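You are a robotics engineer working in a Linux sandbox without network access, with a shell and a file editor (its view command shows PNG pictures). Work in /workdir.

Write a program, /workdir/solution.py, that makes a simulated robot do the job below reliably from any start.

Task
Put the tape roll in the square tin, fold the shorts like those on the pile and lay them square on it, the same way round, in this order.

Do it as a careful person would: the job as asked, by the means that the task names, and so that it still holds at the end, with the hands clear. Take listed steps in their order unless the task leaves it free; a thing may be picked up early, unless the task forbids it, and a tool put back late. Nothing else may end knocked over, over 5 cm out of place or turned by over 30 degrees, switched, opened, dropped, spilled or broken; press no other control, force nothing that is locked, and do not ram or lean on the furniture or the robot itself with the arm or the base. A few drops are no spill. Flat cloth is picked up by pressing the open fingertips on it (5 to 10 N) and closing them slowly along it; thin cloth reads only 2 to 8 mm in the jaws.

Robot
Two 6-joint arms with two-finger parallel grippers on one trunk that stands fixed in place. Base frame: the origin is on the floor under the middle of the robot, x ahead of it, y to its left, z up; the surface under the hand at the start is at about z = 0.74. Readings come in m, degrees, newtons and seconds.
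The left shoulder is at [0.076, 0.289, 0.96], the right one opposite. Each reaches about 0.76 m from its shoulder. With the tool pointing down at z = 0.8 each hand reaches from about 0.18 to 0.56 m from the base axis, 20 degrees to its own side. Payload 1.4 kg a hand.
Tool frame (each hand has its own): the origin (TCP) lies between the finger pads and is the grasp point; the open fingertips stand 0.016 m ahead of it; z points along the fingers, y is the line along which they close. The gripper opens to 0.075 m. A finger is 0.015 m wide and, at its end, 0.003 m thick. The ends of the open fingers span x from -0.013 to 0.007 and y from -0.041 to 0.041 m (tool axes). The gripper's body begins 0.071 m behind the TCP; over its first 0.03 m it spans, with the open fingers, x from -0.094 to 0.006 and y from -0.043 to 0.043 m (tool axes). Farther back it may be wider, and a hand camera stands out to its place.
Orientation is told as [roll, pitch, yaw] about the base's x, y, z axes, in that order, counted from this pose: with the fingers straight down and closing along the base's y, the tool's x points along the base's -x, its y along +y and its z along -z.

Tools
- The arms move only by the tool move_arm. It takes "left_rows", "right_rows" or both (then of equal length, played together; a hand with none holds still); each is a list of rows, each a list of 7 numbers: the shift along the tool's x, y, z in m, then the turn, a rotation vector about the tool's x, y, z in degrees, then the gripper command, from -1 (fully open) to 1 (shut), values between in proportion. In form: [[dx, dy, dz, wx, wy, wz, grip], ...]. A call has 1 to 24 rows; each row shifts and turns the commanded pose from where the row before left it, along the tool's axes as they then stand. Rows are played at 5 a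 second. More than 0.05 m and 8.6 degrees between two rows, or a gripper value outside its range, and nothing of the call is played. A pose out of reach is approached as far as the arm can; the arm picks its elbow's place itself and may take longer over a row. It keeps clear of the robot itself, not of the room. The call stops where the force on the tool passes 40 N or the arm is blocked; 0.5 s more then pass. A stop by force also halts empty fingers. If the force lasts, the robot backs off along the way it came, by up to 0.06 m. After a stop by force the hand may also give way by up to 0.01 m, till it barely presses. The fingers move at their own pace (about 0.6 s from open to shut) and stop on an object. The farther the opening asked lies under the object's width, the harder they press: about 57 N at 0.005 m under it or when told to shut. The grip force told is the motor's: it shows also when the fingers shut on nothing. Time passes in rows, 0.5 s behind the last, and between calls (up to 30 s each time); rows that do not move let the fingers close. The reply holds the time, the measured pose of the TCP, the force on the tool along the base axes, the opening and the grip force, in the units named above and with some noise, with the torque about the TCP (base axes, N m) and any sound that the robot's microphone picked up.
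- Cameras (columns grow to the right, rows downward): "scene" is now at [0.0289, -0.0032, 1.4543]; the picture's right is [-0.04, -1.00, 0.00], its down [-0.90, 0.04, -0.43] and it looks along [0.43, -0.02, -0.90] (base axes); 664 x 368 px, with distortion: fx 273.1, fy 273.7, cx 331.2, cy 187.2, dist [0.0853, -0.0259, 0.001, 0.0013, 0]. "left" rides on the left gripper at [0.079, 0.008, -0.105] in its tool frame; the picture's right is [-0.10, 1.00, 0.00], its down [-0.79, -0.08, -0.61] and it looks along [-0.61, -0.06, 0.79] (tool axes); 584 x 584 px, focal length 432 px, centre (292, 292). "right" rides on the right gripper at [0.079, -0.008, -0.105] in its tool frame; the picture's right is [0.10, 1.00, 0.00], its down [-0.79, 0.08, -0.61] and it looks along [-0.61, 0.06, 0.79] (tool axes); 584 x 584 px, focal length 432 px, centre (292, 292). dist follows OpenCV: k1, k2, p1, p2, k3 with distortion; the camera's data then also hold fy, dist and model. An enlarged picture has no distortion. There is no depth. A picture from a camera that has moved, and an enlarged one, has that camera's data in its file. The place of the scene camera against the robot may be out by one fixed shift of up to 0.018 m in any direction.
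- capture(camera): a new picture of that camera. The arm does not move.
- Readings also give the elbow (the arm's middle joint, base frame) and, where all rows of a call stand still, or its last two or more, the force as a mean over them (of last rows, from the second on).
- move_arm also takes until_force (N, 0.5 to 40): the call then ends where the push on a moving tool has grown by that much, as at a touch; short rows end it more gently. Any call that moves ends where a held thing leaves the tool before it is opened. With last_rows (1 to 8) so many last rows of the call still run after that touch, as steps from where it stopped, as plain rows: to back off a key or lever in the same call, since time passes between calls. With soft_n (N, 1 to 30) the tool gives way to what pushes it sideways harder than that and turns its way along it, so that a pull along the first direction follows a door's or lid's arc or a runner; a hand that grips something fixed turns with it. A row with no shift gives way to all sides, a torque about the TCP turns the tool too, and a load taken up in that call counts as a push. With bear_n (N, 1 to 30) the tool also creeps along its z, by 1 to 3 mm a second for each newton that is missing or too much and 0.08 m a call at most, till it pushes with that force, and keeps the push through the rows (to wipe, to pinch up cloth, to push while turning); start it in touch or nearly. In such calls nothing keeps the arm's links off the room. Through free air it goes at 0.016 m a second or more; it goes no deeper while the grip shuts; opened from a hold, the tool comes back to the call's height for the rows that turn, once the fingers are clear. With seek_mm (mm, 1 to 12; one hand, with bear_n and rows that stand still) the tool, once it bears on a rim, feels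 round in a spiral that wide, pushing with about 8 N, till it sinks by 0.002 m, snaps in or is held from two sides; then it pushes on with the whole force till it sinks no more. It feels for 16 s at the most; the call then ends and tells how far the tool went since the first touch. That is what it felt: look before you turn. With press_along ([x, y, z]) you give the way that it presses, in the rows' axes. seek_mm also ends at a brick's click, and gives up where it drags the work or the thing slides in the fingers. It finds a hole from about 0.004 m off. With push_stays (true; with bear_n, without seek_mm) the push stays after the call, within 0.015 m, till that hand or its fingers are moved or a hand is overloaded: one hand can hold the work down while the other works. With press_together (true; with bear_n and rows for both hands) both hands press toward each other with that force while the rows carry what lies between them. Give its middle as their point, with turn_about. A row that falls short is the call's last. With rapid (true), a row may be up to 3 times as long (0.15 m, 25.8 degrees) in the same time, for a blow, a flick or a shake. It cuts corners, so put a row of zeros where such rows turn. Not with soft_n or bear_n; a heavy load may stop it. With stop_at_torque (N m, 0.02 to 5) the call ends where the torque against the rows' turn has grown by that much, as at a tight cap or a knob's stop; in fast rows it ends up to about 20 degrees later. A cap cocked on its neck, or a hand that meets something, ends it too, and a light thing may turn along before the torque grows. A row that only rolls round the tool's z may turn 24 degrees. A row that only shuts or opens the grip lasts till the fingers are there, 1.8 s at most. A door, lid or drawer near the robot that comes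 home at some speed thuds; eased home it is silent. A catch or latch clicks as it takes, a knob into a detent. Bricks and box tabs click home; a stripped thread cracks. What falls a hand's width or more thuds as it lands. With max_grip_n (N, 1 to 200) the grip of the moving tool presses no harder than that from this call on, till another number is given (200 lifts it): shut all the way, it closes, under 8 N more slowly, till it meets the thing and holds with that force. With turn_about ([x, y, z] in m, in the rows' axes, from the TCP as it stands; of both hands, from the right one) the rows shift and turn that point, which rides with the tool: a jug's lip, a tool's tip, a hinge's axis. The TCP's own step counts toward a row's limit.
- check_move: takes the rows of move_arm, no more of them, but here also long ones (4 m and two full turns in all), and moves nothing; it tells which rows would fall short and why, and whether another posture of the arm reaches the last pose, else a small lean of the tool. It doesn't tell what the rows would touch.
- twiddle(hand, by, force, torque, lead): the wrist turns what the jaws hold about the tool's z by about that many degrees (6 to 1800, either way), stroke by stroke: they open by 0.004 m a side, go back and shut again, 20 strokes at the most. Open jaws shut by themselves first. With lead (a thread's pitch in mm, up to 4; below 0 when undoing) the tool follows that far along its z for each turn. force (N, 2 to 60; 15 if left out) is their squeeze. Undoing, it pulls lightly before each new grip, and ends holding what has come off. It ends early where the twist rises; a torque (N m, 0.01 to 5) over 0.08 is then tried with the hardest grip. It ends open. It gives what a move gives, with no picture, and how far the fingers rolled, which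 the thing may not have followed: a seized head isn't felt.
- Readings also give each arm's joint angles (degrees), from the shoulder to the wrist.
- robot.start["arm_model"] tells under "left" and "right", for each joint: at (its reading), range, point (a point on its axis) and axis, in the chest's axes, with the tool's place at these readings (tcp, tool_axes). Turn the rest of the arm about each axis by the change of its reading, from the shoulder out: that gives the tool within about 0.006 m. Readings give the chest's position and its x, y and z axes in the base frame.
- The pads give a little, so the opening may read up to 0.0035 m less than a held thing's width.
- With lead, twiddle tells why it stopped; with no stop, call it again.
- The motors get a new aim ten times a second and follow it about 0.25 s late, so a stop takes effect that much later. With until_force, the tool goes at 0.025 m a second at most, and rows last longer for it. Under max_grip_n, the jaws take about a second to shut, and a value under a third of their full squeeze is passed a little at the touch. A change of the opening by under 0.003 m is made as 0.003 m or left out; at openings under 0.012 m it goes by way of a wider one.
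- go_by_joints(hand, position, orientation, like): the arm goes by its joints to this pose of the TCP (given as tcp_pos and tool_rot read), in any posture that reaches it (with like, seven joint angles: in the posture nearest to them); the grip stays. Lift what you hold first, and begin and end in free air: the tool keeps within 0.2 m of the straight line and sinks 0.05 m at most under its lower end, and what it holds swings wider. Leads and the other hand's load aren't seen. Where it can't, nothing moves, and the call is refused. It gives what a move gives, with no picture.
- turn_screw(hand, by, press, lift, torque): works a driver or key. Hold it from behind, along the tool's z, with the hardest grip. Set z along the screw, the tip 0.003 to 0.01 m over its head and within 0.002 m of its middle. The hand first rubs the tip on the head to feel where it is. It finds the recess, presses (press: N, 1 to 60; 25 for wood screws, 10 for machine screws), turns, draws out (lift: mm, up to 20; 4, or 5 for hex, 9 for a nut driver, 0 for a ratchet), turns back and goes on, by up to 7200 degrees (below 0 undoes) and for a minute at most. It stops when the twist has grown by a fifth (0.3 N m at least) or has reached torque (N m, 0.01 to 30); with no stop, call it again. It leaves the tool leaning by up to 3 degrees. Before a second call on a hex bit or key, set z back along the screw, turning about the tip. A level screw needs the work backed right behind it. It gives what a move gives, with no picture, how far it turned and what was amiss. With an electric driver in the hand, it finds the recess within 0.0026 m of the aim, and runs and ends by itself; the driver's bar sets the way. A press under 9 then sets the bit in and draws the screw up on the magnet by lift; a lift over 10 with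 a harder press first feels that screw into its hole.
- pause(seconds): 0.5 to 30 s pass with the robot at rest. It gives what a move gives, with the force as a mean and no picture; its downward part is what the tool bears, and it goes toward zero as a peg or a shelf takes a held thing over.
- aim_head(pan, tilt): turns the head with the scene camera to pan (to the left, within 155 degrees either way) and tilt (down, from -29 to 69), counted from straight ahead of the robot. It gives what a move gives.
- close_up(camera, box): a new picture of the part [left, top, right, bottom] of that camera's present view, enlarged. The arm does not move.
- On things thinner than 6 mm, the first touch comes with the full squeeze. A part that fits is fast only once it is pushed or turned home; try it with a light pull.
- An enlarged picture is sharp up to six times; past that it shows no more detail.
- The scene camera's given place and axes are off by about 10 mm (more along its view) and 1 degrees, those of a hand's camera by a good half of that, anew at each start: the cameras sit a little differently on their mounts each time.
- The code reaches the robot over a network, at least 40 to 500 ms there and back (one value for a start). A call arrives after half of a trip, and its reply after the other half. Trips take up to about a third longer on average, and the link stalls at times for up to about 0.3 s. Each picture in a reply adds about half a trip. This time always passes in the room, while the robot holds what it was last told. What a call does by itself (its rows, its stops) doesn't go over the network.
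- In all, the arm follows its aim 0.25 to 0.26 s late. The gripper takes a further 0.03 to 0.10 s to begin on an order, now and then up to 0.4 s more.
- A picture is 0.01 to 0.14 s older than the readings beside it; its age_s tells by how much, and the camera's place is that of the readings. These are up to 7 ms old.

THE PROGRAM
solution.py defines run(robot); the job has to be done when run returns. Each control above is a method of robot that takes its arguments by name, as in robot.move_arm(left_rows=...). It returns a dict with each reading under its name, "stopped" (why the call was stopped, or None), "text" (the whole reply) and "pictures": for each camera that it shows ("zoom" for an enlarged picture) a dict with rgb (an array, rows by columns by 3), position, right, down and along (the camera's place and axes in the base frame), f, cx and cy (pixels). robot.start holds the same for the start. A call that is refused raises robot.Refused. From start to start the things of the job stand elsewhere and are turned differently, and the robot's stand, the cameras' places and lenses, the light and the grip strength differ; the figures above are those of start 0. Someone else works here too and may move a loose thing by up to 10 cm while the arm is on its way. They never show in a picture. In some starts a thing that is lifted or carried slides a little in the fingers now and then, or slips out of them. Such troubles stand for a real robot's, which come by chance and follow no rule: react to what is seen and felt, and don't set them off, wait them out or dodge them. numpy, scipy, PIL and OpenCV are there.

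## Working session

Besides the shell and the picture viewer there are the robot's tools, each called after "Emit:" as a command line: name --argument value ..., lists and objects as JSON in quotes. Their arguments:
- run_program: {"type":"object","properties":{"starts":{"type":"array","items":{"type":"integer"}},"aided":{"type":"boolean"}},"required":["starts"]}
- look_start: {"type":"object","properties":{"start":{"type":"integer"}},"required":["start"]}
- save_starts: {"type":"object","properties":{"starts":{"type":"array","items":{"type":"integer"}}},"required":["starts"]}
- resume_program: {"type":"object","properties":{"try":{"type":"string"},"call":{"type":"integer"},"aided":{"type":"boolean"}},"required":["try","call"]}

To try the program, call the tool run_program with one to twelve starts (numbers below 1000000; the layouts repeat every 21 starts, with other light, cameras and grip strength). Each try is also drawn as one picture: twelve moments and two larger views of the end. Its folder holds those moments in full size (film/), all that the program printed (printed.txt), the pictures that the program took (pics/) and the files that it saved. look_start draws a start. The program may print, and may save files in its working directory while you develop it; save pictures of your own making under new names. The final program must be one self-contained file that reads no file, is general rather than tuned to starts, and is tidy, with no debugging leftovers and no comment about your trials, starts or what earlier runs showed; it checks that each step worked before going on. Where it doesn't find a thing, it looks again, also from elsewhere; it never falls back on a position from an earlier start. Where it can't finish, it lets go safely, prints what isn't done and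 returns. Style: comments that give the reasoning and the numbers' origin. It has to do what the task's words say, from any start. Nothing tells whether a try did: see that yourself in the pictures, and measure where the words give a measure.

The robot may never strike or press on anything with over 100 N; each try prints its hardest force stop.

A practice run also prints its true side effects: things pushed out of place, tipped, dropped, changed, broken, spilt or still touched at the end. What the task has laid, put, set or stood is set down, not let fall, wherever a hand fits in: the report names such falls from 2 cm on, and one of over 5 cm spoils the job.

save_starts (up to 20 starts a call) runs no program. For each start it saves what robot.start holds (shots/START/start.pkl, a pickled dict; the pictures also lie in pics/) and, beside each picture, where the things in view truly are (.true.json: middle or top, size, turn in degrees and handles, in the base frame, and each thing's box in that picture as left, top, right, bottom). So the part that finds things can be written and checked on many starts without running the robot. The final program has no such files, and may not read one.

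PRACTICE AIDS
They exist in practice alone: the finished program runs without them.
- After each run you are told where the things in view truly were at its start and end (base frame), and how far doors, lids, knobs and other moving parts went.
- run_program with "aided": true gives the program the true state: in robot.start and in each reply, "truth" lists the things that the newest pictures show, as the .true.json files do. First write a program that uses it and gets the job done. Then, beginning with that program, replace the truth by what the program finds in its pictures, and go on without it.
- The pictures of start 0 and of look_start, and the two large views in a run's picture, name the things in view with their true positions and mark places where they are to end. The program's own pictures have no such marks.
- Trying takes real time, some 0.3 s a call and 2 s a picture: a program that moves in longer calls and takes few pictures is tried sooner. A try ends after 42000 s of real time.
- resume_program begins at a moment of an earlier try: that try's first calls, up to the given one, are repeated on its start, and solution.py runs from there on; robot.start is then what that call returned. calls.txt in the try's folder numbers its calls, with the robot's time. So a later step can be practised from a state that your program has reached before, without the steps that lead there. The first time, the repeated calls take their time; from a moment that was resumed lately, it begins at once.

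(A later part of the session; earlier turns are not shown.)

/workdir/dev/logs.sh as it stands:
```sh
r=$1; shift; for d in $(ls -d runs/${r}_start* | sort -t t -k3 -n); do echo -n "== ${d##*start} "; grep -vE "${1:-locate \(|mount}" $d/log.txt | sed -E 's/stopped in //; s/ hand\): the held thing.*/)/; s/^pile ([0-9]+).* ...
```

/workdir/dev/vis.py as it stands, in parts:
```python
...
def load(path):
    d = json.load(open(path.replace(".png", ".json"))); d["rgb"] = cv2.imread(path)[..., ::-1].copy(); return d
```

Emit:
run_program --starts '[96,84,90,93,88,91,102,97]' --aided true

```text
start 96: the program ran to its end; ended at 146 s after 75 calls; force stops 0; side effects: none; picture: runs/019_start96/film.png
truly, at the start (base frame, m): tape roll middle [0.346, -0.155, 0.749], turned 104.0 degrees; tin top [0.469, -0.322, 0.744], turned -85.0 degrees; blue work shorts middle [0.543, 0.247, 0.743], its own corners (two of the hem, then the upper outer ends) [[0.278, 0.542, 0.747], [0.334, -0.09, 0.746], [0.801, 0.07, 0.747], [0.766, 0.462, 0.751]], the middle of its top edge [0.784, 0.268, 0.742], 100% lying open; square tin middle [0.469, -0.322, 0.755], turned -85.0 degrees
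truly, at the end (base frame, m): tape roll middle [0.346, -0.155, 0.749], turned 104.0 degrees; tin top [0.469, -0.322, 0.744], turned -85.0 degrees; blue work shorts middle [0.706, -0.187, 0.784], its own corners (two of the hem, then the upper outer ends) [[0.693, -0.317, 0.773], [0.734, -0.347, 0.774], [0.865, -0.269, 0.777], [0.851, -0.249, 0.796]], the middle of its top edge [0.872, -0.071, 0.769], 30% lying open

start 84: the program ran to its end; ended at 131 s after 70 calls; force stops 0; side effects: none; picture: runs/019_start84/film.png
truly, at the start (base frame, m): tape roll middle [0.384, -0.188, 0.749], turned -75.0 degrees; tin top [0.383, -0.368, 0.744], turned -93.0 degrees; blue work shorts middle [0.534, 0.186, 0.743], its own corners (two of the hem, then the upper outer ends) [[0.312, 0.514, 0.747], [0.281, -0.119, 0.746], [0.765, -0.025, 0.747], [0.784, 0.368, 0.751]], the middle of its top edge [0.776, 0.174, 0.742], 100% lying open; square tin middle [0.383, -0.368, 0.755], turned -93.0 degrees; folded work shorts middle [0.675, -0.322, 0.764], turned -88.0 degrees; folded work shorts middle [0.669, -0.332, 0.748], turned -90.0 degrees
truly, at the end (base frame, m): tape roll middle [0.384, -0.188, 0.749], turned -75.0 degrees; tin top [0.383, -0.368, 0.744], turned -93.0 degrees; blue work shorts middle [0.647, -0.318, 0.781], its own corners (two of the hem, then the upper outer ends) [[0.657, -0.411, 0.774], [0.702, -0.47, 0.774], [0.818, -0.387, 0.77], [0.8, -0.378, 0.795]], the middle of its top edge [0.816, -0.195, 0.792], 32% lying open; square tin middle [0.383, -0.368, 0.755], turned -93.0 degrees

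start 90: the program ran to its end; ended at 148 s after 85 calls; force stops 0; side effects: none; picture: runs/019_start90/film.png
truly, at the start (base frame, m): tape roll middle [0.341, -0.273, 0.749], turned 86.0 degrees; tin top [0.435, -0.395, 0.744], turned -88.0 degrees; blue work shorts middle [0.534, 0.17, 0.743], its own corners (two of the hem, then the upper outer ends) [[0.283, 0.477, 0.747], [0.31, -0.157, 0.746], [0.784, -0.018, 0.747], [0.767, 0.375, 0.751]], the middle of its top edge [0.776, 0.18, 0.742], 100% lying open; square tin middle [0.435, -0.395, 0.755], turned -88.0 degrees; folded work shorts middle [0.683, -0.323, 0.764], turned -74.0 degrees
truly, at the end (base frame, m): tape roll middle [0.341, -0.273, 0.749], turned 86.0 degrees; tin top [0.435, -0.395, 0.744], turned -88.0 degrees; blue work shorts middle [0.643, -0.287, 0.782], its own corners (two of the hem, then the upper outer ends) [[0.645, -0.398, 0.773], [0.708, -0.384, 0.773], [0.73, -0.294, 0.776], [0.819, -0.285, 0.767]], the middle of its top edge [0.775, -0.13, 0.768], 32% lying open; square tin middle [0.435, -0.395, 0.755], turned -88.0 degrees

start 93: the program crashed; ended at 30 s after 25 calls; force stops 0; side effects: none; picture: runs/019_start93/film.png
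truly, at the start (base frame, m): tape roll middle [0.24, -0.218, 0.749], turned -35.0 degrees; tin top [0.25, -0.324, 0.744], turned -4.0 degrees; blue work shorts middle [0.425, 0.165, 0.743], its own corners (two of the hem, then the upper outer ends) [[0.2, 0.491, 0.747], [0.174, -0.143, 0.746], [0.658, -0.043, 0.747], [0.673, 0.349, 0.751]], the middle of its top edge [0.666, 0.155, 0.742], 100% lying open; square tin middle [0.25, -0.324, 0.755], turned -4.0 degrees; folded work shorts middle [0.508, -0.341, 0.764], turned -79.0 degrees; folded work shorts middle [0.504, -0.346, 0.748], turned -81.0 degrees
truly, at the end (base frame, m): tape roll middle [0.24, -0.218, 0.749], turned -35.0 degrees; tin top [0.25, -0.324, 0.744], turned -4.0 degrees; blue work shorts middle [0.425, 0.165, 0.743], its own corners (two of the hem, then the upper outer ends) [[0.2, 0.491, 0.747], [0.174, -0.143, 0.746], [0.658, -0.043, 0.747], [0.673, 0.349, 0.751]], the middle of its top edge [0.666, 0.155, 0.742], 100% lying open; square tin middle [0.25, -0.324, 0.755], turned -4.0 degrees; folded work shorts middle [0.508, -0.341, 0.764], turned -79.0 degrees; folded work shorts middle [0.504, -0.346, 0.748], turned -81.0 degrees
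Traceback (most recent call last):
  File "solution.py", line 923, in run
    shorts = job.fold_in_half(); job.arms.park(); report("folded", G.shorts)
  File "solution.py", line 780, in fold_in_half
    end = end + self.sight({"left": (end - 0.025 * shorts.u, Q)}, way, garments)["left"]
                ~~~~~~~~~~^^^^^^^^^^^^^^^^^^^^^^^^^^^^^^^^^^^^^^^^^^^^^^^^^^^^^^
  File "solution.py", line 891, in g
    r = f(self, *a, **k); after(self, r, *a, **k); return r
  File "solution.py", line 650, in sight
    raise Failed("the hand cameras don't show the cloth where the scene camera saw it")
<run_path>.Failed: the hand cameras don't show the cloth where the scene camera saw it

start 88: the program ran to its end; ended at 140 s after 78 calls; force stops 0; side effects: none; picture: runs/019_start88/film.png
truly, at the start (base frame, m): tape roll middle [0.391, -0.119, 0.749], turned 75.0 degrees; tin top [0.367, -0.285, 0.744], turned -93.0 degrees; blue work shorts middle [0.524, 0.266, 0.743], its own corners (two of the hem, then the upper outer ends) [[0.306, 0.597, 0.747], [0.267, -0.036, 0.746], [0.753, 0.053, 0.747], [0.777, 0.446, 0.751]], the middle of its top edge [0.766, 0.251, 0.742], 100% lying open; square tin middle [0.367, -0.285, 0.755], turned -93.0 degrees; folded work shorts middle [0.665, -0.221, 0.764], turned -102.0 degrees; folded work shorts middle [0.658, -0.224, 0.748], turned -104.0 degrees
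truly, at the end (base frame, m): tape roll middle [0.391, -0.119, 0.749], turned 75.0 degrees; tin top [0.367, -0.285, 0.744], turned -93.0 degrees; blue work shorts middle [0.657, -0.159, 0.781], its own corners (two of the hem, then the upper outer ends) [[0.653, -0.332, 0.774], [0.704, -0.183, 0.773], [0.76, -0.077, 0.767], [0.758, -0.296, 0.795]], the middle of its top edge [0.805, -0.108, 0.795], 35% lying open

start 91: the program ran to its end; ended at 121 s after 74 calls; force stops 0; side effects: none; picture: runs/019_start91/film.png
truly, at the start (base frame, m): tape roll middle [0.437, -0.116, 0.749], turned -74.0 degrees; tin top [0.491, -0.24, 0.744], turned -80.0 degrees; blue work shorts middle [0.512, 0.333, 0.743], its own corners (two of the hem, then the upper outer ends) [[0.22, 0.602, 0.747], [0.334, -0.022, 0.746], [0.785, 0.181, 0.747], [0.713, 0.568, 0.751]], the middle of its top edge [0.749, 0.376, 0.742], 100% lying open; square tin middle [0.491, -0.24, 0.755], turned -80.0 degrees
truly, at the end (base frame, m): tape roll middle [0.437, -0.116, 0.749], turned -74.0 degrees; tin top [0.491, -0.24, 0.744], turned -80.0 degrees; blue work shorts middle [0.697, -0.113, 0.781], its own corners (two of the hem, then the upper outer ends) [[0.722, -0.174, 0.773], [0.788, -0.247, 0.773], [0.874, -0.096, 0.759], [0.861, -0.146, 0.788]], the middle of its top edge [0.823, 0.045, 0.799], 32% lying open

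start 102: the program ran to its end; ended at 111 s after 70 calls; force stops 0; side effects: none; picture: runs/019_start102/film.png
truly, at the start (base frame, m): tape roll middle [0.376, -0.219, 0.749], turned -78.0 degrees; tin top [0.332, -0.359, 0.744], turned -91.0 degrees; blue work shorts middle [0.466, 0.198, 0.743], its own corners (two of the hem, then the upper outer ends) [[0.235, 0.52, 0.747], [0.222, -0.114, 0.746], [0.704, -0.005, 0.747], [0.711, 0.388, 0.751]], the middle of its top edge [0.708, 0.193, 0.742], 100% lying open; square tin middle [0.332, -0.359, 0.755], turned -91.0 degrees; folded work shorts middle [0.629, -0.282, 0.764], turned -83.0 degrees; folded work shorts middle [0.625, -0.29, 0.748], turned -85.0 degrees
truly, at the end (base frame, m): tape roll middle [0.376, -0.219, 0.749], turned -78.0 degrees; tin top [0.332, -0.359, 0.744], turned -91.0 degrees; blue work shorts middle [0.608, -0.277, 0.782], its own corners (two of the hem, then the upper outer ends) [[0.655, -0.382, 0.775], [0.675, -0.41, 0.774], [0.779, -0.29, 0.758], [0.765, -0.308, 0.785]], the middle of its top edge [0.738, -0.131, 0.804], 32% lying open; square tin middle [0.332, -0.359, 0.755], turned -91.0 degrees

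start 97: the program ran to its end; ended at 163 s after 77 calls; force stops 0; side effects: ws tin was pushed out of place; ws pile was pushed out of place; picture: runs/019_start97/film.png
truly, at the start (base frame, m): tape roll middle [0.353, -0.149, 0.749], turned -175.0 degrees; tin top [0.353, -0.365, 0.744], turned -85.0 degrees; blue work shorts middle [0.431, 0.203, 0.743], its own corners (two of the hem, then the upper outer ends) [[0.169, 0.501, 0.747], [0.219, -0.132, 0.746], [0.688, 0.025, 0.747], [0.656, 0.416, 0.751]], the middle of its top edge [0.672, 0.222, 0.742], 100% lying open; square tin middle [0.353, -0.365, 0.755], turned -85.0 degrees; folded work shorts middle [0.61, -0.281, 0.764], turned -69.0 degrees
truly, at the end (base frame, m): tape roll middle [0.353, -0.149, 0.749], turned -175.0 degrees; tin top [0.311, -0.4, 0.744], turned -67.0 degrees; blue work shorts middle [0.592, -0.22, 0.771], its own corners (two of the hem, then the upper outer ends) [[0.709, -0.327, 0.741], [0.634, -0.229, 0.741], [0.744, -0.171, 0.741], [0.734, -0.242, 0.748]], the middle of its top edge [0.661, -0.071, 0.76], 30% lying open; square tin middle [0.311, -0.4, 0.755], turned -67.0 degrees
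```

```bash
cd /workdir; bash dev/logs.sh 019; python dev/piles.py 019 -1 4 0.0013
```

```text
== 84 L0|variant 7 2| sight {l: (-9,-4)}| sight {l: (-9,25)}| pinch l w=3.9 d=(-1,-10,1)
folded HL(1.6,-32.3,1.6) HR(0.2,-31.8,0.2) WR(48.0,-19.6,0.5) WL(47.9,-18.2,1.5) N(47.6,-0.2,1.5) top 0.77 0.51 w (745,750)| sight {l: (1,-6), r: (0,-11)}| sight {l: (-5,17), r: (-1,-2)}| pinch l w=7.8 d=(5,-4,2) r w=8.0 d=(0,3,-3)
 landed 0.080 HL(9.6,-25.9,3.3) HR(15.3,-29.8,3.4) WR(28.1,-22.0,0.1) WL(28.7,-21.9,2.5) N(30.6,-3.2,1.2) top 0.837 0.27 w (73,61)
laid U HL(9.5,-25.8,3.4) HR(15.3,-29.6,3.4) WR(26.6,-21.6,3.2) WL(25.0,-20.6,5.5) N(27.3,-2.9,5.9) top 0.817 0.31 w (75,61)
 landed 0.080 HL(15.4,-21.6,3.3) HR(20.4,-27.3,3.3) WR(31.7,-17.6,0.1) WL(31.5,-17.2,1.8) N(30.1,1.6,1.7) top 0.835 0.25 w (71,61)
laid L HL(11.1,-23.3,3.4) HR(14.9,-29.5,3.4) WR(26.8,-21.1,3.3) WL(25.0,-20.4,5.5) N(27.2,-2.3,5.6) top 0.817 0.31 w (71,61)
 landed 0.080 HL(11.8,-23.4,3.3) HR(16.5,-29.5,3.4) WR(28.9,-21.8,0.1) WL(29.3,-21.3,2.7) N(30.5,-2.6,1.1) top 0.834 0.26 w (70,61)
end HL(10.7,-23.6,3.4) HR(15.0,-29.7,3.4) WR(26.9,-22.0,3.0) WL(25.2,-21.0,5.5) N(27.6,-2.8,5.2) top 0.802 0.32 w (750,750)|
== 88 L4|variant 7 2| sight {l: (-11,12)}| sight {l: (-20,1)}| pinch l w=2.5 d=(0,-9,3)
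folded HL(1.0,-30.3,2.9) HR(0.1,-31.8,0.3) WR(48.0,-19.7,0.4) WL(47.3,-18.1,1.5) N(47.6,-0.3,1.7) top 0.772 0.51 w (745,750)| sight {l: (-7,18), r: (-11,-10)}| sight {l: (-26,26), r: (-6,-3)}| stop 72.1 row 2 (right)| pinch l w=4.5 d=(-20,-1,-1) r w=8.0 d=(-1,2,-3)| pinch l w=8.8 d=(-18,-2,-1)
 landed 0.120 HL(15.2,-26.8,3.3) HR(21.6,-26.6,3.3) WR(33.3,-19.4,0.2) WL(32.5,-19.7,1.9) N(31.0,-0.7,0.9) top 0.839 0.27 w (65,65)
laid U HL(12.8,-27.6,3.4) HR(17.6,-26.6,3.8) WR(28.0,-19.9,3.3) WL(24.0,-20.7,5.6) N(25.5,-2.1,5.8) top 0.824 0.31 w (47,65)
 landed 0.120 HL(23.6,-23.8,3.2) HR(27.5,-22.2,0.8) WR(32.7,-14.9,0.1) WL(35.9,-13.8,4.4) N(29.3,3.0,0.4) top 0.84 0.26 w (47,65)
laid L HL(14.8,-26.7,3.3) HR(19.0,-25.7,3.6) WR(28.6,-17.8,2.2) WL(24.1,-20.0,5.8) N(25.0,-1.1,5.7) top 0.823 0.31 w (47,65)
 landed 0.160 HL(23.2,-25.4,3.2) HR(16.8,-11.0,3.4) WR(19.8,0.5,3.0) WL(36.1,-19.6,1.6) N(34.0,0.0,0.4) top 0.838 0.3 w (45,65)
end HL(14.3,-26.6,3.4) HR(16.3,-11.0,3.3) WR(19.7,0.5,2.7) WL(23.9,-21.0,5.5) N(24.8,-1.6,5.5) top 0.809 0.35 w (750,750)|
== 90 L6|variant 7 4| sight {l: (31,7)}| sight {l: (8,1)}| pinch l w=3.6 d=(0,-9,2)
folded HL(1.3,-31.2,1.9) HR(0.1,-31.8,0.2) WR(48.0,-19.7,0.5) WL(47.8,-18.2,1.6) N(47.7,-0.1,1.4) top 0.769 0.51 w (749,750)| sight {l: (38,27), r: (49,-26)}| sight {l: (15,25), r: (28,-8)}| pinch l w=3.4 d=(-16,-0,-3) r w=7.5 d=(2,3,1)| pinch l w=4.5 d=(-14,-1,-3)| pinch l w=6.7 d=(-12,-1,-3)
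 landed 0.120 HL(9.0,-20.9,3.3) HR(11.5,-20.4,3.3) WR(32.4,-12.4,0.1) WL(32.3,-13.0,1.5) N(29.8,5.9,1.0) top 0.833 0.26 w (39,43)
laid D HL(5.7,-20.8,3.3) HR(8.9,-21.0,3.3) WR(29.8,-14.0,2.9) WL(27.0,-15.5,5.2) N(27.0,3.2,5.3) top 0.815 0.33 w (39,43)
 landed 0.120 HL(14.1,-19.8,3.3) HR(17.3,-19.0,3.3) WR(18.7,-14.0,3.6) WL(28.3,-10.7,1.6) N(27.0,-2.4,3.0) top 0.836 0.21 w (39,43)
laid C HL(8.3,-21.1,3.3) HR(14.1,-21.6,3.3) WR(18.0,-15.1,3.4) WL(26.6,-14.2,4.3) N(25.3,-1.1,4.3) top 0.82 0.29 w (39,43)
 landed 0.140 HL(11.6,-20.7,3.3) HR(17.3,-20.6,3.3) WR(23.2,-14.3,3.6) WL(34.8,-13.6,0.9) N(31.5,-1.0,0.1) top 0.828 0.25 w (39,43)
end HL(7.4,-21.1,3.3) HR(13.9,-21.4,3.3) WR(18.4,-13.3,3.6) WL(27.2,-14.8,2.7) N(27.2,1.3,2.8) top 0.807 0.32 w (750,750)|
== 91 L7|variant 14 4| sight {l: (1,-0)}| sight {l: (-12,33)}| pinch l w=7.2 d=(2,7,3)
folded HL(-0.2,-33.0,2.2) HR(0.2,-31.8,0.1) WR(47.9,-19.4,0.4) WL(46.3,-21.0,0.8) N(46.9,-2.3,2.9) top 0.773 0.52 w (749,749)| sight {l: (6,7), r: (19,6)}| sight {l: (2,28), r: (3,28)}| stop 76.7 row 5 (right)| pinch l w=7.6 d=(3,-3,-1) r w=7.6 d=(4,4,-1)
 landed 0.120 HL(16.3,-20.0,3.3) HR(19.3,-22.4,3.3) WR(33.1,-10.5,0.1) WL(34.0,-12.9,0.8) N(28.9,5.9,0.9) top 0.834 0.24 w (57,53)
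laid L HL(10.3,-21.2,3.3) HR(15.2,-26.1,3.3) WR(28.4,-13.8,3.5) WL(25.7,-17.4,4.6) N(25.1,1.8,5.9) top 0.807 0.32 w (57,53)
 landed 0.120 HL(16.3,-19.2,3.3) HR(19.1,-22.8,3.3) WR(33.9,-13.8,0.2) WL(33.7,-17.3,0.9) N(32.2,2.4,1.3) top 0.824 0.26 w (53,53)
laid D HL(11.7,-20.1,3.3) HR(15.8,-24.5,3.3) WR(28.6,-14.1,3.4) WL(25.9,-18.1,4.8) N(25.7,1.2,5.8) top 0.812 0.32 w (53,53)
 landed 0.195 HL(23.8,-17.8,3.3) HR(24.8,-23.2,0.1) WR(29.4,-12.0,0.2) WL(40.0,-17.7,1.0) N(39.2,1.9,1.7) top 0.825 0.25 w (53,49)| PLAY failed 115.8 None [(left hand out of reach, approached as far as the arm can, "row 1 (row 1: the arm cant take that pose from this posture; short by 0.0 m and 4.0 degrees)")]
end HL(11.7,-18.5,3.3) HR(16.8,-26.9,3.3) WR(28.1,-13.7,1.9) WL(25.8,-18.4,4.8) N(25.7,1.1,5.9) top 0.812 0.32 w (749,749)|
== 93 L9|variant 14 2|
== 96 L12|variant 7 2| sight {l: (13,-7)}| sight {l: (3,-0)}| pinch l w=3.2 d=(1,-10,2)
folded HL(1.8,-32.2,1.6) HR(0.1,-31.8,0.2) WR(47.9,-19.5,0.6) WL(47.2,-15.5,1.3) N(47.3,-0.1,1.9) top 0.783 0.51 w (751,751)| sight {l: (21,-8), r: (18,-9)}| sight {l: (10,14), r: (11,4)}| stop 71.1 row 1 (left)| stop 73.2 row 4 (right)| pinch l w=5.2 d=(-0,-4,-1) r w=5.8 d=(0,1,-1)| pinch l w=7.8 d=(1,-2,-2)
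 landed 0.080 HL(10.9,-24.6,3.3) HR(14.6,-27.2,3.3) WR(28.5,-16.7,2.6) WL(28.5,-14.4,4.9) N(25.5,2.3,2.3) top 0.83 0.26 w (67,52)
laid U HL(10.9,-24.6,3.3) HR(14.6,-27.2,3.4) WR(26.4,-16.6,3.7) WL(24.5,-14.6,5.6) N(22.5,2.9,4.1) top 0.81 0.3 w (67,52)
 landed 0.080 HL(14.5,-24.3,3.3) HR(18.4,-25.6,3.3) WR(28.2,-13.9,3.4) WL(27.5,-11.3,5.0) N(22.3,3.6,0.1) top 0.834 0.22 w (67,52)
laid L HL(13.0,-24.6,3.3) HR(16.9,-26.2,3.4) WR(26.4,-15.0,3.7) WL(24.3,-13.7,5.5) N(21.2,4.0,3.0) top 0.812 0.3 w (67,52)
 landed 0.080 HL(11.6,-24.6,3.3) HR(16.0,-26.6,3.4) WR(28.1,-16.2,3.2) WL(27.8,-14.2,5.1) N(25.2,2.5,1.4) top 0.83 0.25 w (67,52)| PLAY failed 140.6 None [(left hand out of reach, approached as far as the arm can, "row 1 (row 1: the arm cant take that pose from this posture; short by 0.0 m and 3.0 degrees)")]
end HL(11.1,-24.8,3.3) HR(15.9,-26.6,3.4) WR(26.5,-15.7,3.7) WL(24.6,-14.1,5.6) N(22.0,3.6,2.9) top 0.811 0.3 w (748,751)|
== 97 L13|variant 14 2| sight {l: (4,-12)}| sight {l: (1,7)}| pinch l w=2.4 d=(-2,-1,2)
folded HL(1.3,-31.5,1.8) HR(0.2,-31.9,0.2) WR(48.0,-19.5,0.5) WL(47.7,-18.2,1.6) N(47.5,-0.0,1.4) top 0.769 0.51 w (746,750)| sight {l: (0,-5), r: (-2,2)}| sight {l: (5,4), r: (19,47)}| stop 75.6 row 6 (left)| pinch l w=8.7 d=(-3,-4,3) r w=3.6 d=(18,9,8)| pinch r w=4.9 d=(13,4,3)| pinch r w=2.0 d=(15,4,0)
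 landed 0.120 HL(13.8,-20.3,3.4) HR(6.0,-12.7,3.9) WR(13.1,-6.2,3.3) WL(19.5,-12.3,3.3) N(27.8,1.0,0.1) top 0.838 0.18 w (66,20)
laid C HL(12.1,-20.6,4.0) HR(5.8,-12.7,3.3) WR(13.1,-6.3,3.3) WL(18.8,-12.5,3.3) N(22.8,4.5,3.9) top 0.822 0.25 w (66,20)
 landed 0.120 HL(22.0,-20.9,3.9) HR(13.1,-11.7,3.3) WR(23.2,-7.6,3.4) WL(33.5,-15.3,0.6) N(32.4,3.4,2.3) top 0.823 0.25 w (66,20)
laid U HL(19.5,-21.1,3.3) HR(10.8,-11.8,3.3) WR(20.6,-7.3,3.4) WL(25.9,-14.7,2.9) N(24.9,3.1,3.2) top 0.815 0.28 w (66,20)
 landed 0.220 HL(30.3,-22.2,0.1) HR(26.2,-11.4,0.2) WR(44.7,-11.3,-0.8) WL(41.4,-17.6,0.8) N(41.7,1.4,2.3) top 0.824 0.26 w (65,20)
end HL(21.0,-22.7,0.1) HR(17.4,-10.9,0.1) WR(29.7,-9.3,0.1) WL(26.3,-15.6,0.8) N(25.4,3.0,2.0) top 0.807 0.3 w (750,748)|
== 102 L18|variant 7 4| sight {l: (-16,-18)}| sight {l: (-10,34)}| pinch l w=2.2 d=(-4,-2,-0)
folded HL(1.0,-32.8,1.6) HR(0.2,-31.8,0.2) WR(47.9,-19.4,0.5) WL(47.7,-18.5,1.2) N(47.6,-0.4,1.8) top 0.769 0.51 w (745,751)| sight {l: (-9,-15), r: (-3,-3)}| sight {l: (-6,10), r: (-10,7)}| stop 66.2 row 5 (left)| pinch l w=8.4 d=(5,-4,4) r w=6.5 d=(-11,1,-0)
 landed 0.120 HL(16.3,-23.5,3.3) HR(18.3,-26.3,3.3) WR(25.6,-19.3,3.3) WL(33.9,-18.4,0.8) N(30.1,-4.6,0.1) top 0.826 0.26 w (73,54)
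laid D HL(12.8,-24.9,3.3) HR(14.5,-27.5,3.4) WR(18.2,-18.8,3.5) WL(26.4,-18.0,4.3) N(25.3,-2.8,4.1) top 0.816 0.3 w (78,54)
 landed 0.120 HL(21.3,-20.3,3.4) HR(23.6,-23.4,1.6) WR(17.3,-19.2,3.3) WL(23.0,-19.0,3.6) N(22.1,-7.5,3.4) top 0.836 0.18 w (73,54)
laid C HL(13.3,-24.3,3.3) HR(15.9,-29.4,3.3) WR(17.0,-19.1,4.0) WL(23.3,-19.0,3.7) N(22.1,-6.5,3.7) top 0.822 0.27 w (76,54)
 landed 0.175 HL(24.5,-22.9,1.3) HR(26.0,-25.9,0.1) WR(31.3,-16.7,0.6) WL(38.5,-17.6,0.6) N(36.9,0.1,0.9) top 0.826 0.25 w (73,54)
end HL(14.1,-25.2,3.5) HR(15.7,-28.3,3.4) WR(27.7,-17.8,1.8) WL(26.0,-19.4,4.5) N(25.7,-1.5,6.4) top 0.808 0.32 w (751,748)|Traceback (most recent call last):
  File "/workdir/dev/piles.py", line 8, in <module>
    zs=sorted(glob.glob(d+'/pics/*zoom.png')); pic=load(zs[i])
                                                        ~~^^^
IndexError: list index out of range
```

View /workdir/m0.png

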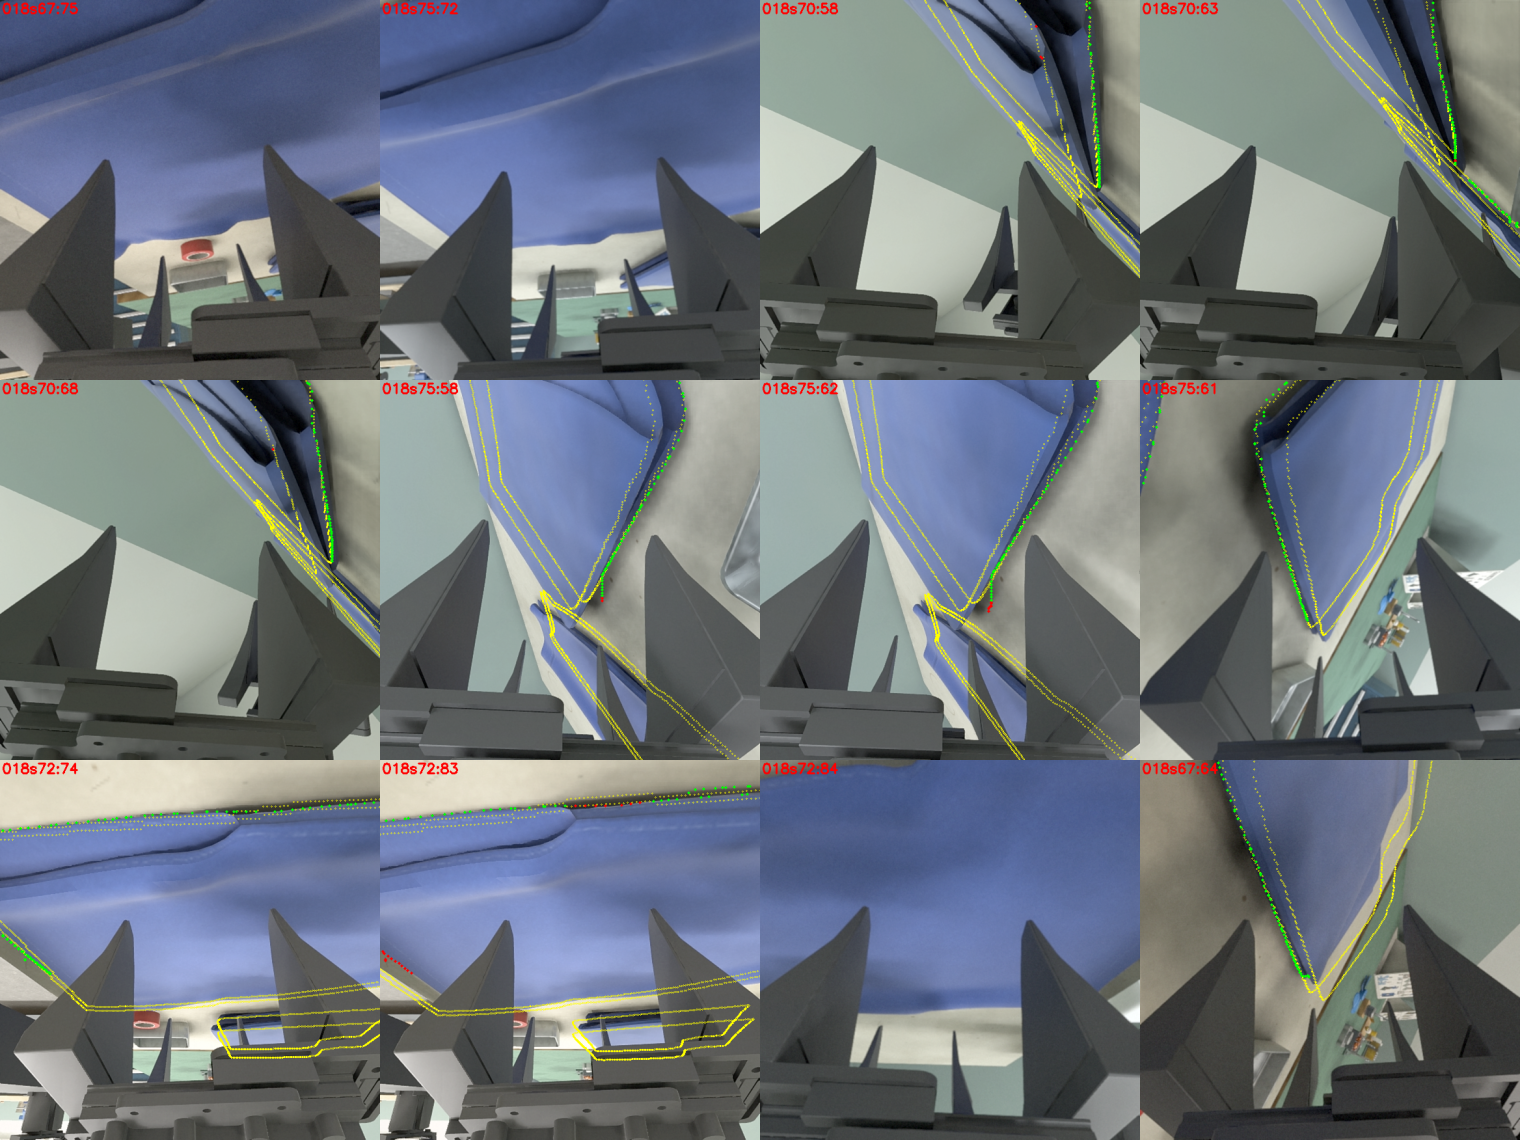

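```bash
cd /workdir && python - <<'E'
s=open('dev/piles.py').read()
s=s.replace("; pic=load(zs[i])","\n    if len(zs)<2: continue\n    pic=load(zs[i])")
open('dev/piles.py','w').write(s)
E
python dev/piles.py 019 2,-1 7 0.0021
```

```text
(no output)
```

View /workdir/m0.png

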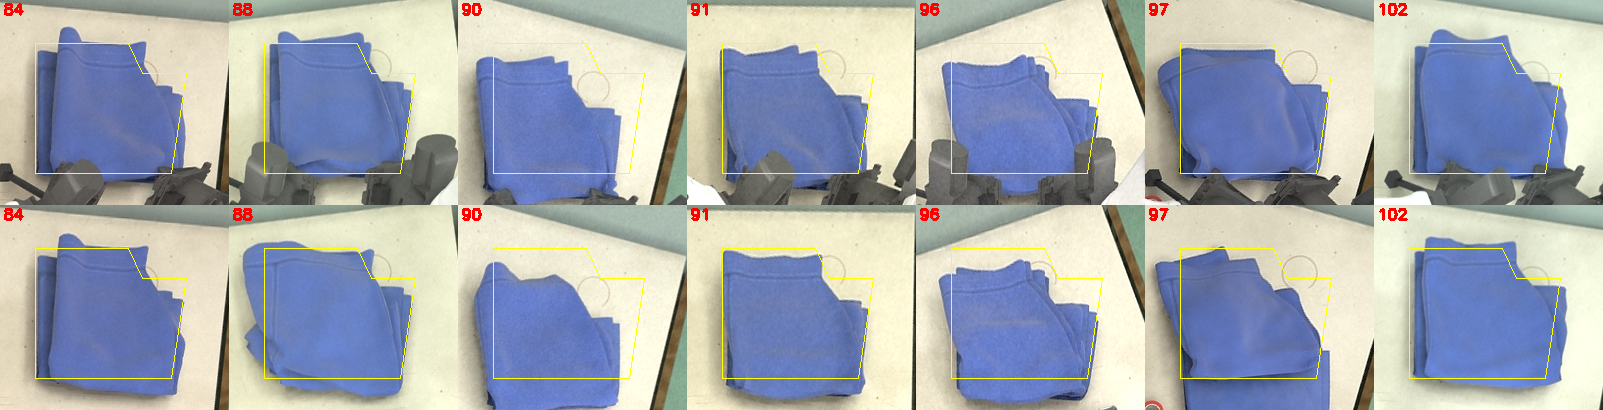

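```bash
cd /workdir && sed -n '/^def run/,$p' runs/014_start16/solution.py | tail -42 | cut -c1-230; grep -h -i "variant\|pinch\|closed" runs/014_start{8,9,16,10,18}/log.txt | cut -c1-130 | head -20; ls runs/019_start93/pics runs/019_start97/pics | grep -E "(left|right).png" | tr '\n' ' '; grep locate runs/019_start97/log.txt | tr -d '\n'
```

```text
def run(robot):
    b = Bot(robot)
    robot.aim_head(pan=0, tilt=60)
    hem, u, v, psi = frame(truth(robot.start, "blue work shorts"))
    P = lambda a, c: hem + a * u + c * v
    k = layout(hem) - 8
    b.park(); r = robot.capture(camera="scene")
    cam, _ = true_cam(r["pictures"]["scene"], things(r) + things(robot.start)); o, U, V, ppsi = pile_seen(cam)
    robot.close_up(camera="scene", box=PBOX)
    print("pile", k + 8, list(o[:2].round(4)), ppsi)
    f1 = dict(a=(0.05, 0.075, 0.1)[k % 3], bow=(0.03, 0.06)[k % 2])
    F = (10, 20, 28)[k % 3]; n = (9, 16)[k % 2]; ins = (0.03, 0.05)[k // 6]
    fl = dict(D=(0.2, 0.28)[k // 3 % 2], drop=((0.14, 0.08), (0.07, 0.14))[k % 2])
    print("variant", k + 8, f1, F, n, ins, fl)
    fold1(b, P, u, v, **f1)
    b.park(["left"]); report(b, "folded", hem, u, v)
    def rpose(p):
        for yaw in (0, -10, -20, -30):
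            R = level_pose("right", p, rot(Z, yaw) @ u, depth=0.06, signs=(-1,))
            if R is not None: return R
    def unpinch():
        p, R = b.cmd["right"]
        b.play({"right": [(p + 0.0008 * (i % 2) * Z, R, g) for i, g in enumerate(np.linspace(0.5, -1, 4), 1)] + [(at(p, 0.8), R, -1.0)]}, through=True)
    for i in range(3):
        p = P(0.2, -0.29 + ins); pinch(b, {"right": dict(p=p, R=rpose(p), w=0.075, F=F)}, n=n)
        robot.capture(camera="right")
        if b.last["right_width"] > 0.0055: break
        if i < 2: unpinch()
    else:
        q, R = b.cmd["right"]
        b.go({"right": (at(q, 0.775),)}); b.go({"right": (at(q + 0.03 * v, 0.775),)}); b.go({"right": (at(q + 0.03 * v, 0.745),)}, step=0.015); unpinch()
        p = P(0.2, -0.29 + 0.012); pinch(b, {"right": dict(p=p, R=rpose(p), w=0.075, F=10)}); robot.capture(camera="right")
    p = P(0.2, -0.025)
    R = next(Q for a in range(25, -20, -3) if ok("left", at(p, 0.76), Q := rot(u, -a) @ tool(psi - 90)))
    pinch(b, {"left": dict(p=p, R=R, w=0.075, F=10)})
    transfer(b, o, U, V, ppsi - psi, 0.025, **fl)
    b.park(); r = report(b, "end", o, U, V, PBOX)
variant 8 {'a': 0.05, 'bow': 0.03} 10 9 0.03 {'D': 0.2, 'drop': (0.14, 0.08)}
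variant 9 {'a': 0.075, 'bow': 0.06} 20 16 0.03 {'D': 0.2, 'drop': (0.07, 0.14)}
variant 16 {'a': 0.1, 'bow': 0.03} 28 9 0.05 {'D': 0.2, 'drop': (0.14, 0.08)}
variant 10 {'a': 0.1, 'bow': 0.03} 28 9 0.03 {'D': 0.2, 'drop': (0.14, 0.08)}
variant 18 {'a': 0.075, 'bow': 0.03} 20 9 0.05 {'D': 0.28, 'drop': (0.14, 0.08)}
000_left.png 000_right.png 008_left.png 009_right.png 016_left.png 019_left.png 023_left.png 026_left.png 030_left.png 000_left.png 000_right.png 009_left.png 010_right.png 016_left.png 020_left.png 038_left.png 039_right.png 044_left.png 045_right.png 048_right.png     locate (-2,10,0)    locate (1,-10,-2)    locate (-1,4,-1)    locate (-8,-5,-3)    locate (-9,-3,-1)    locate (-17,-42,-2)    locate (-18,-45,-0)
```

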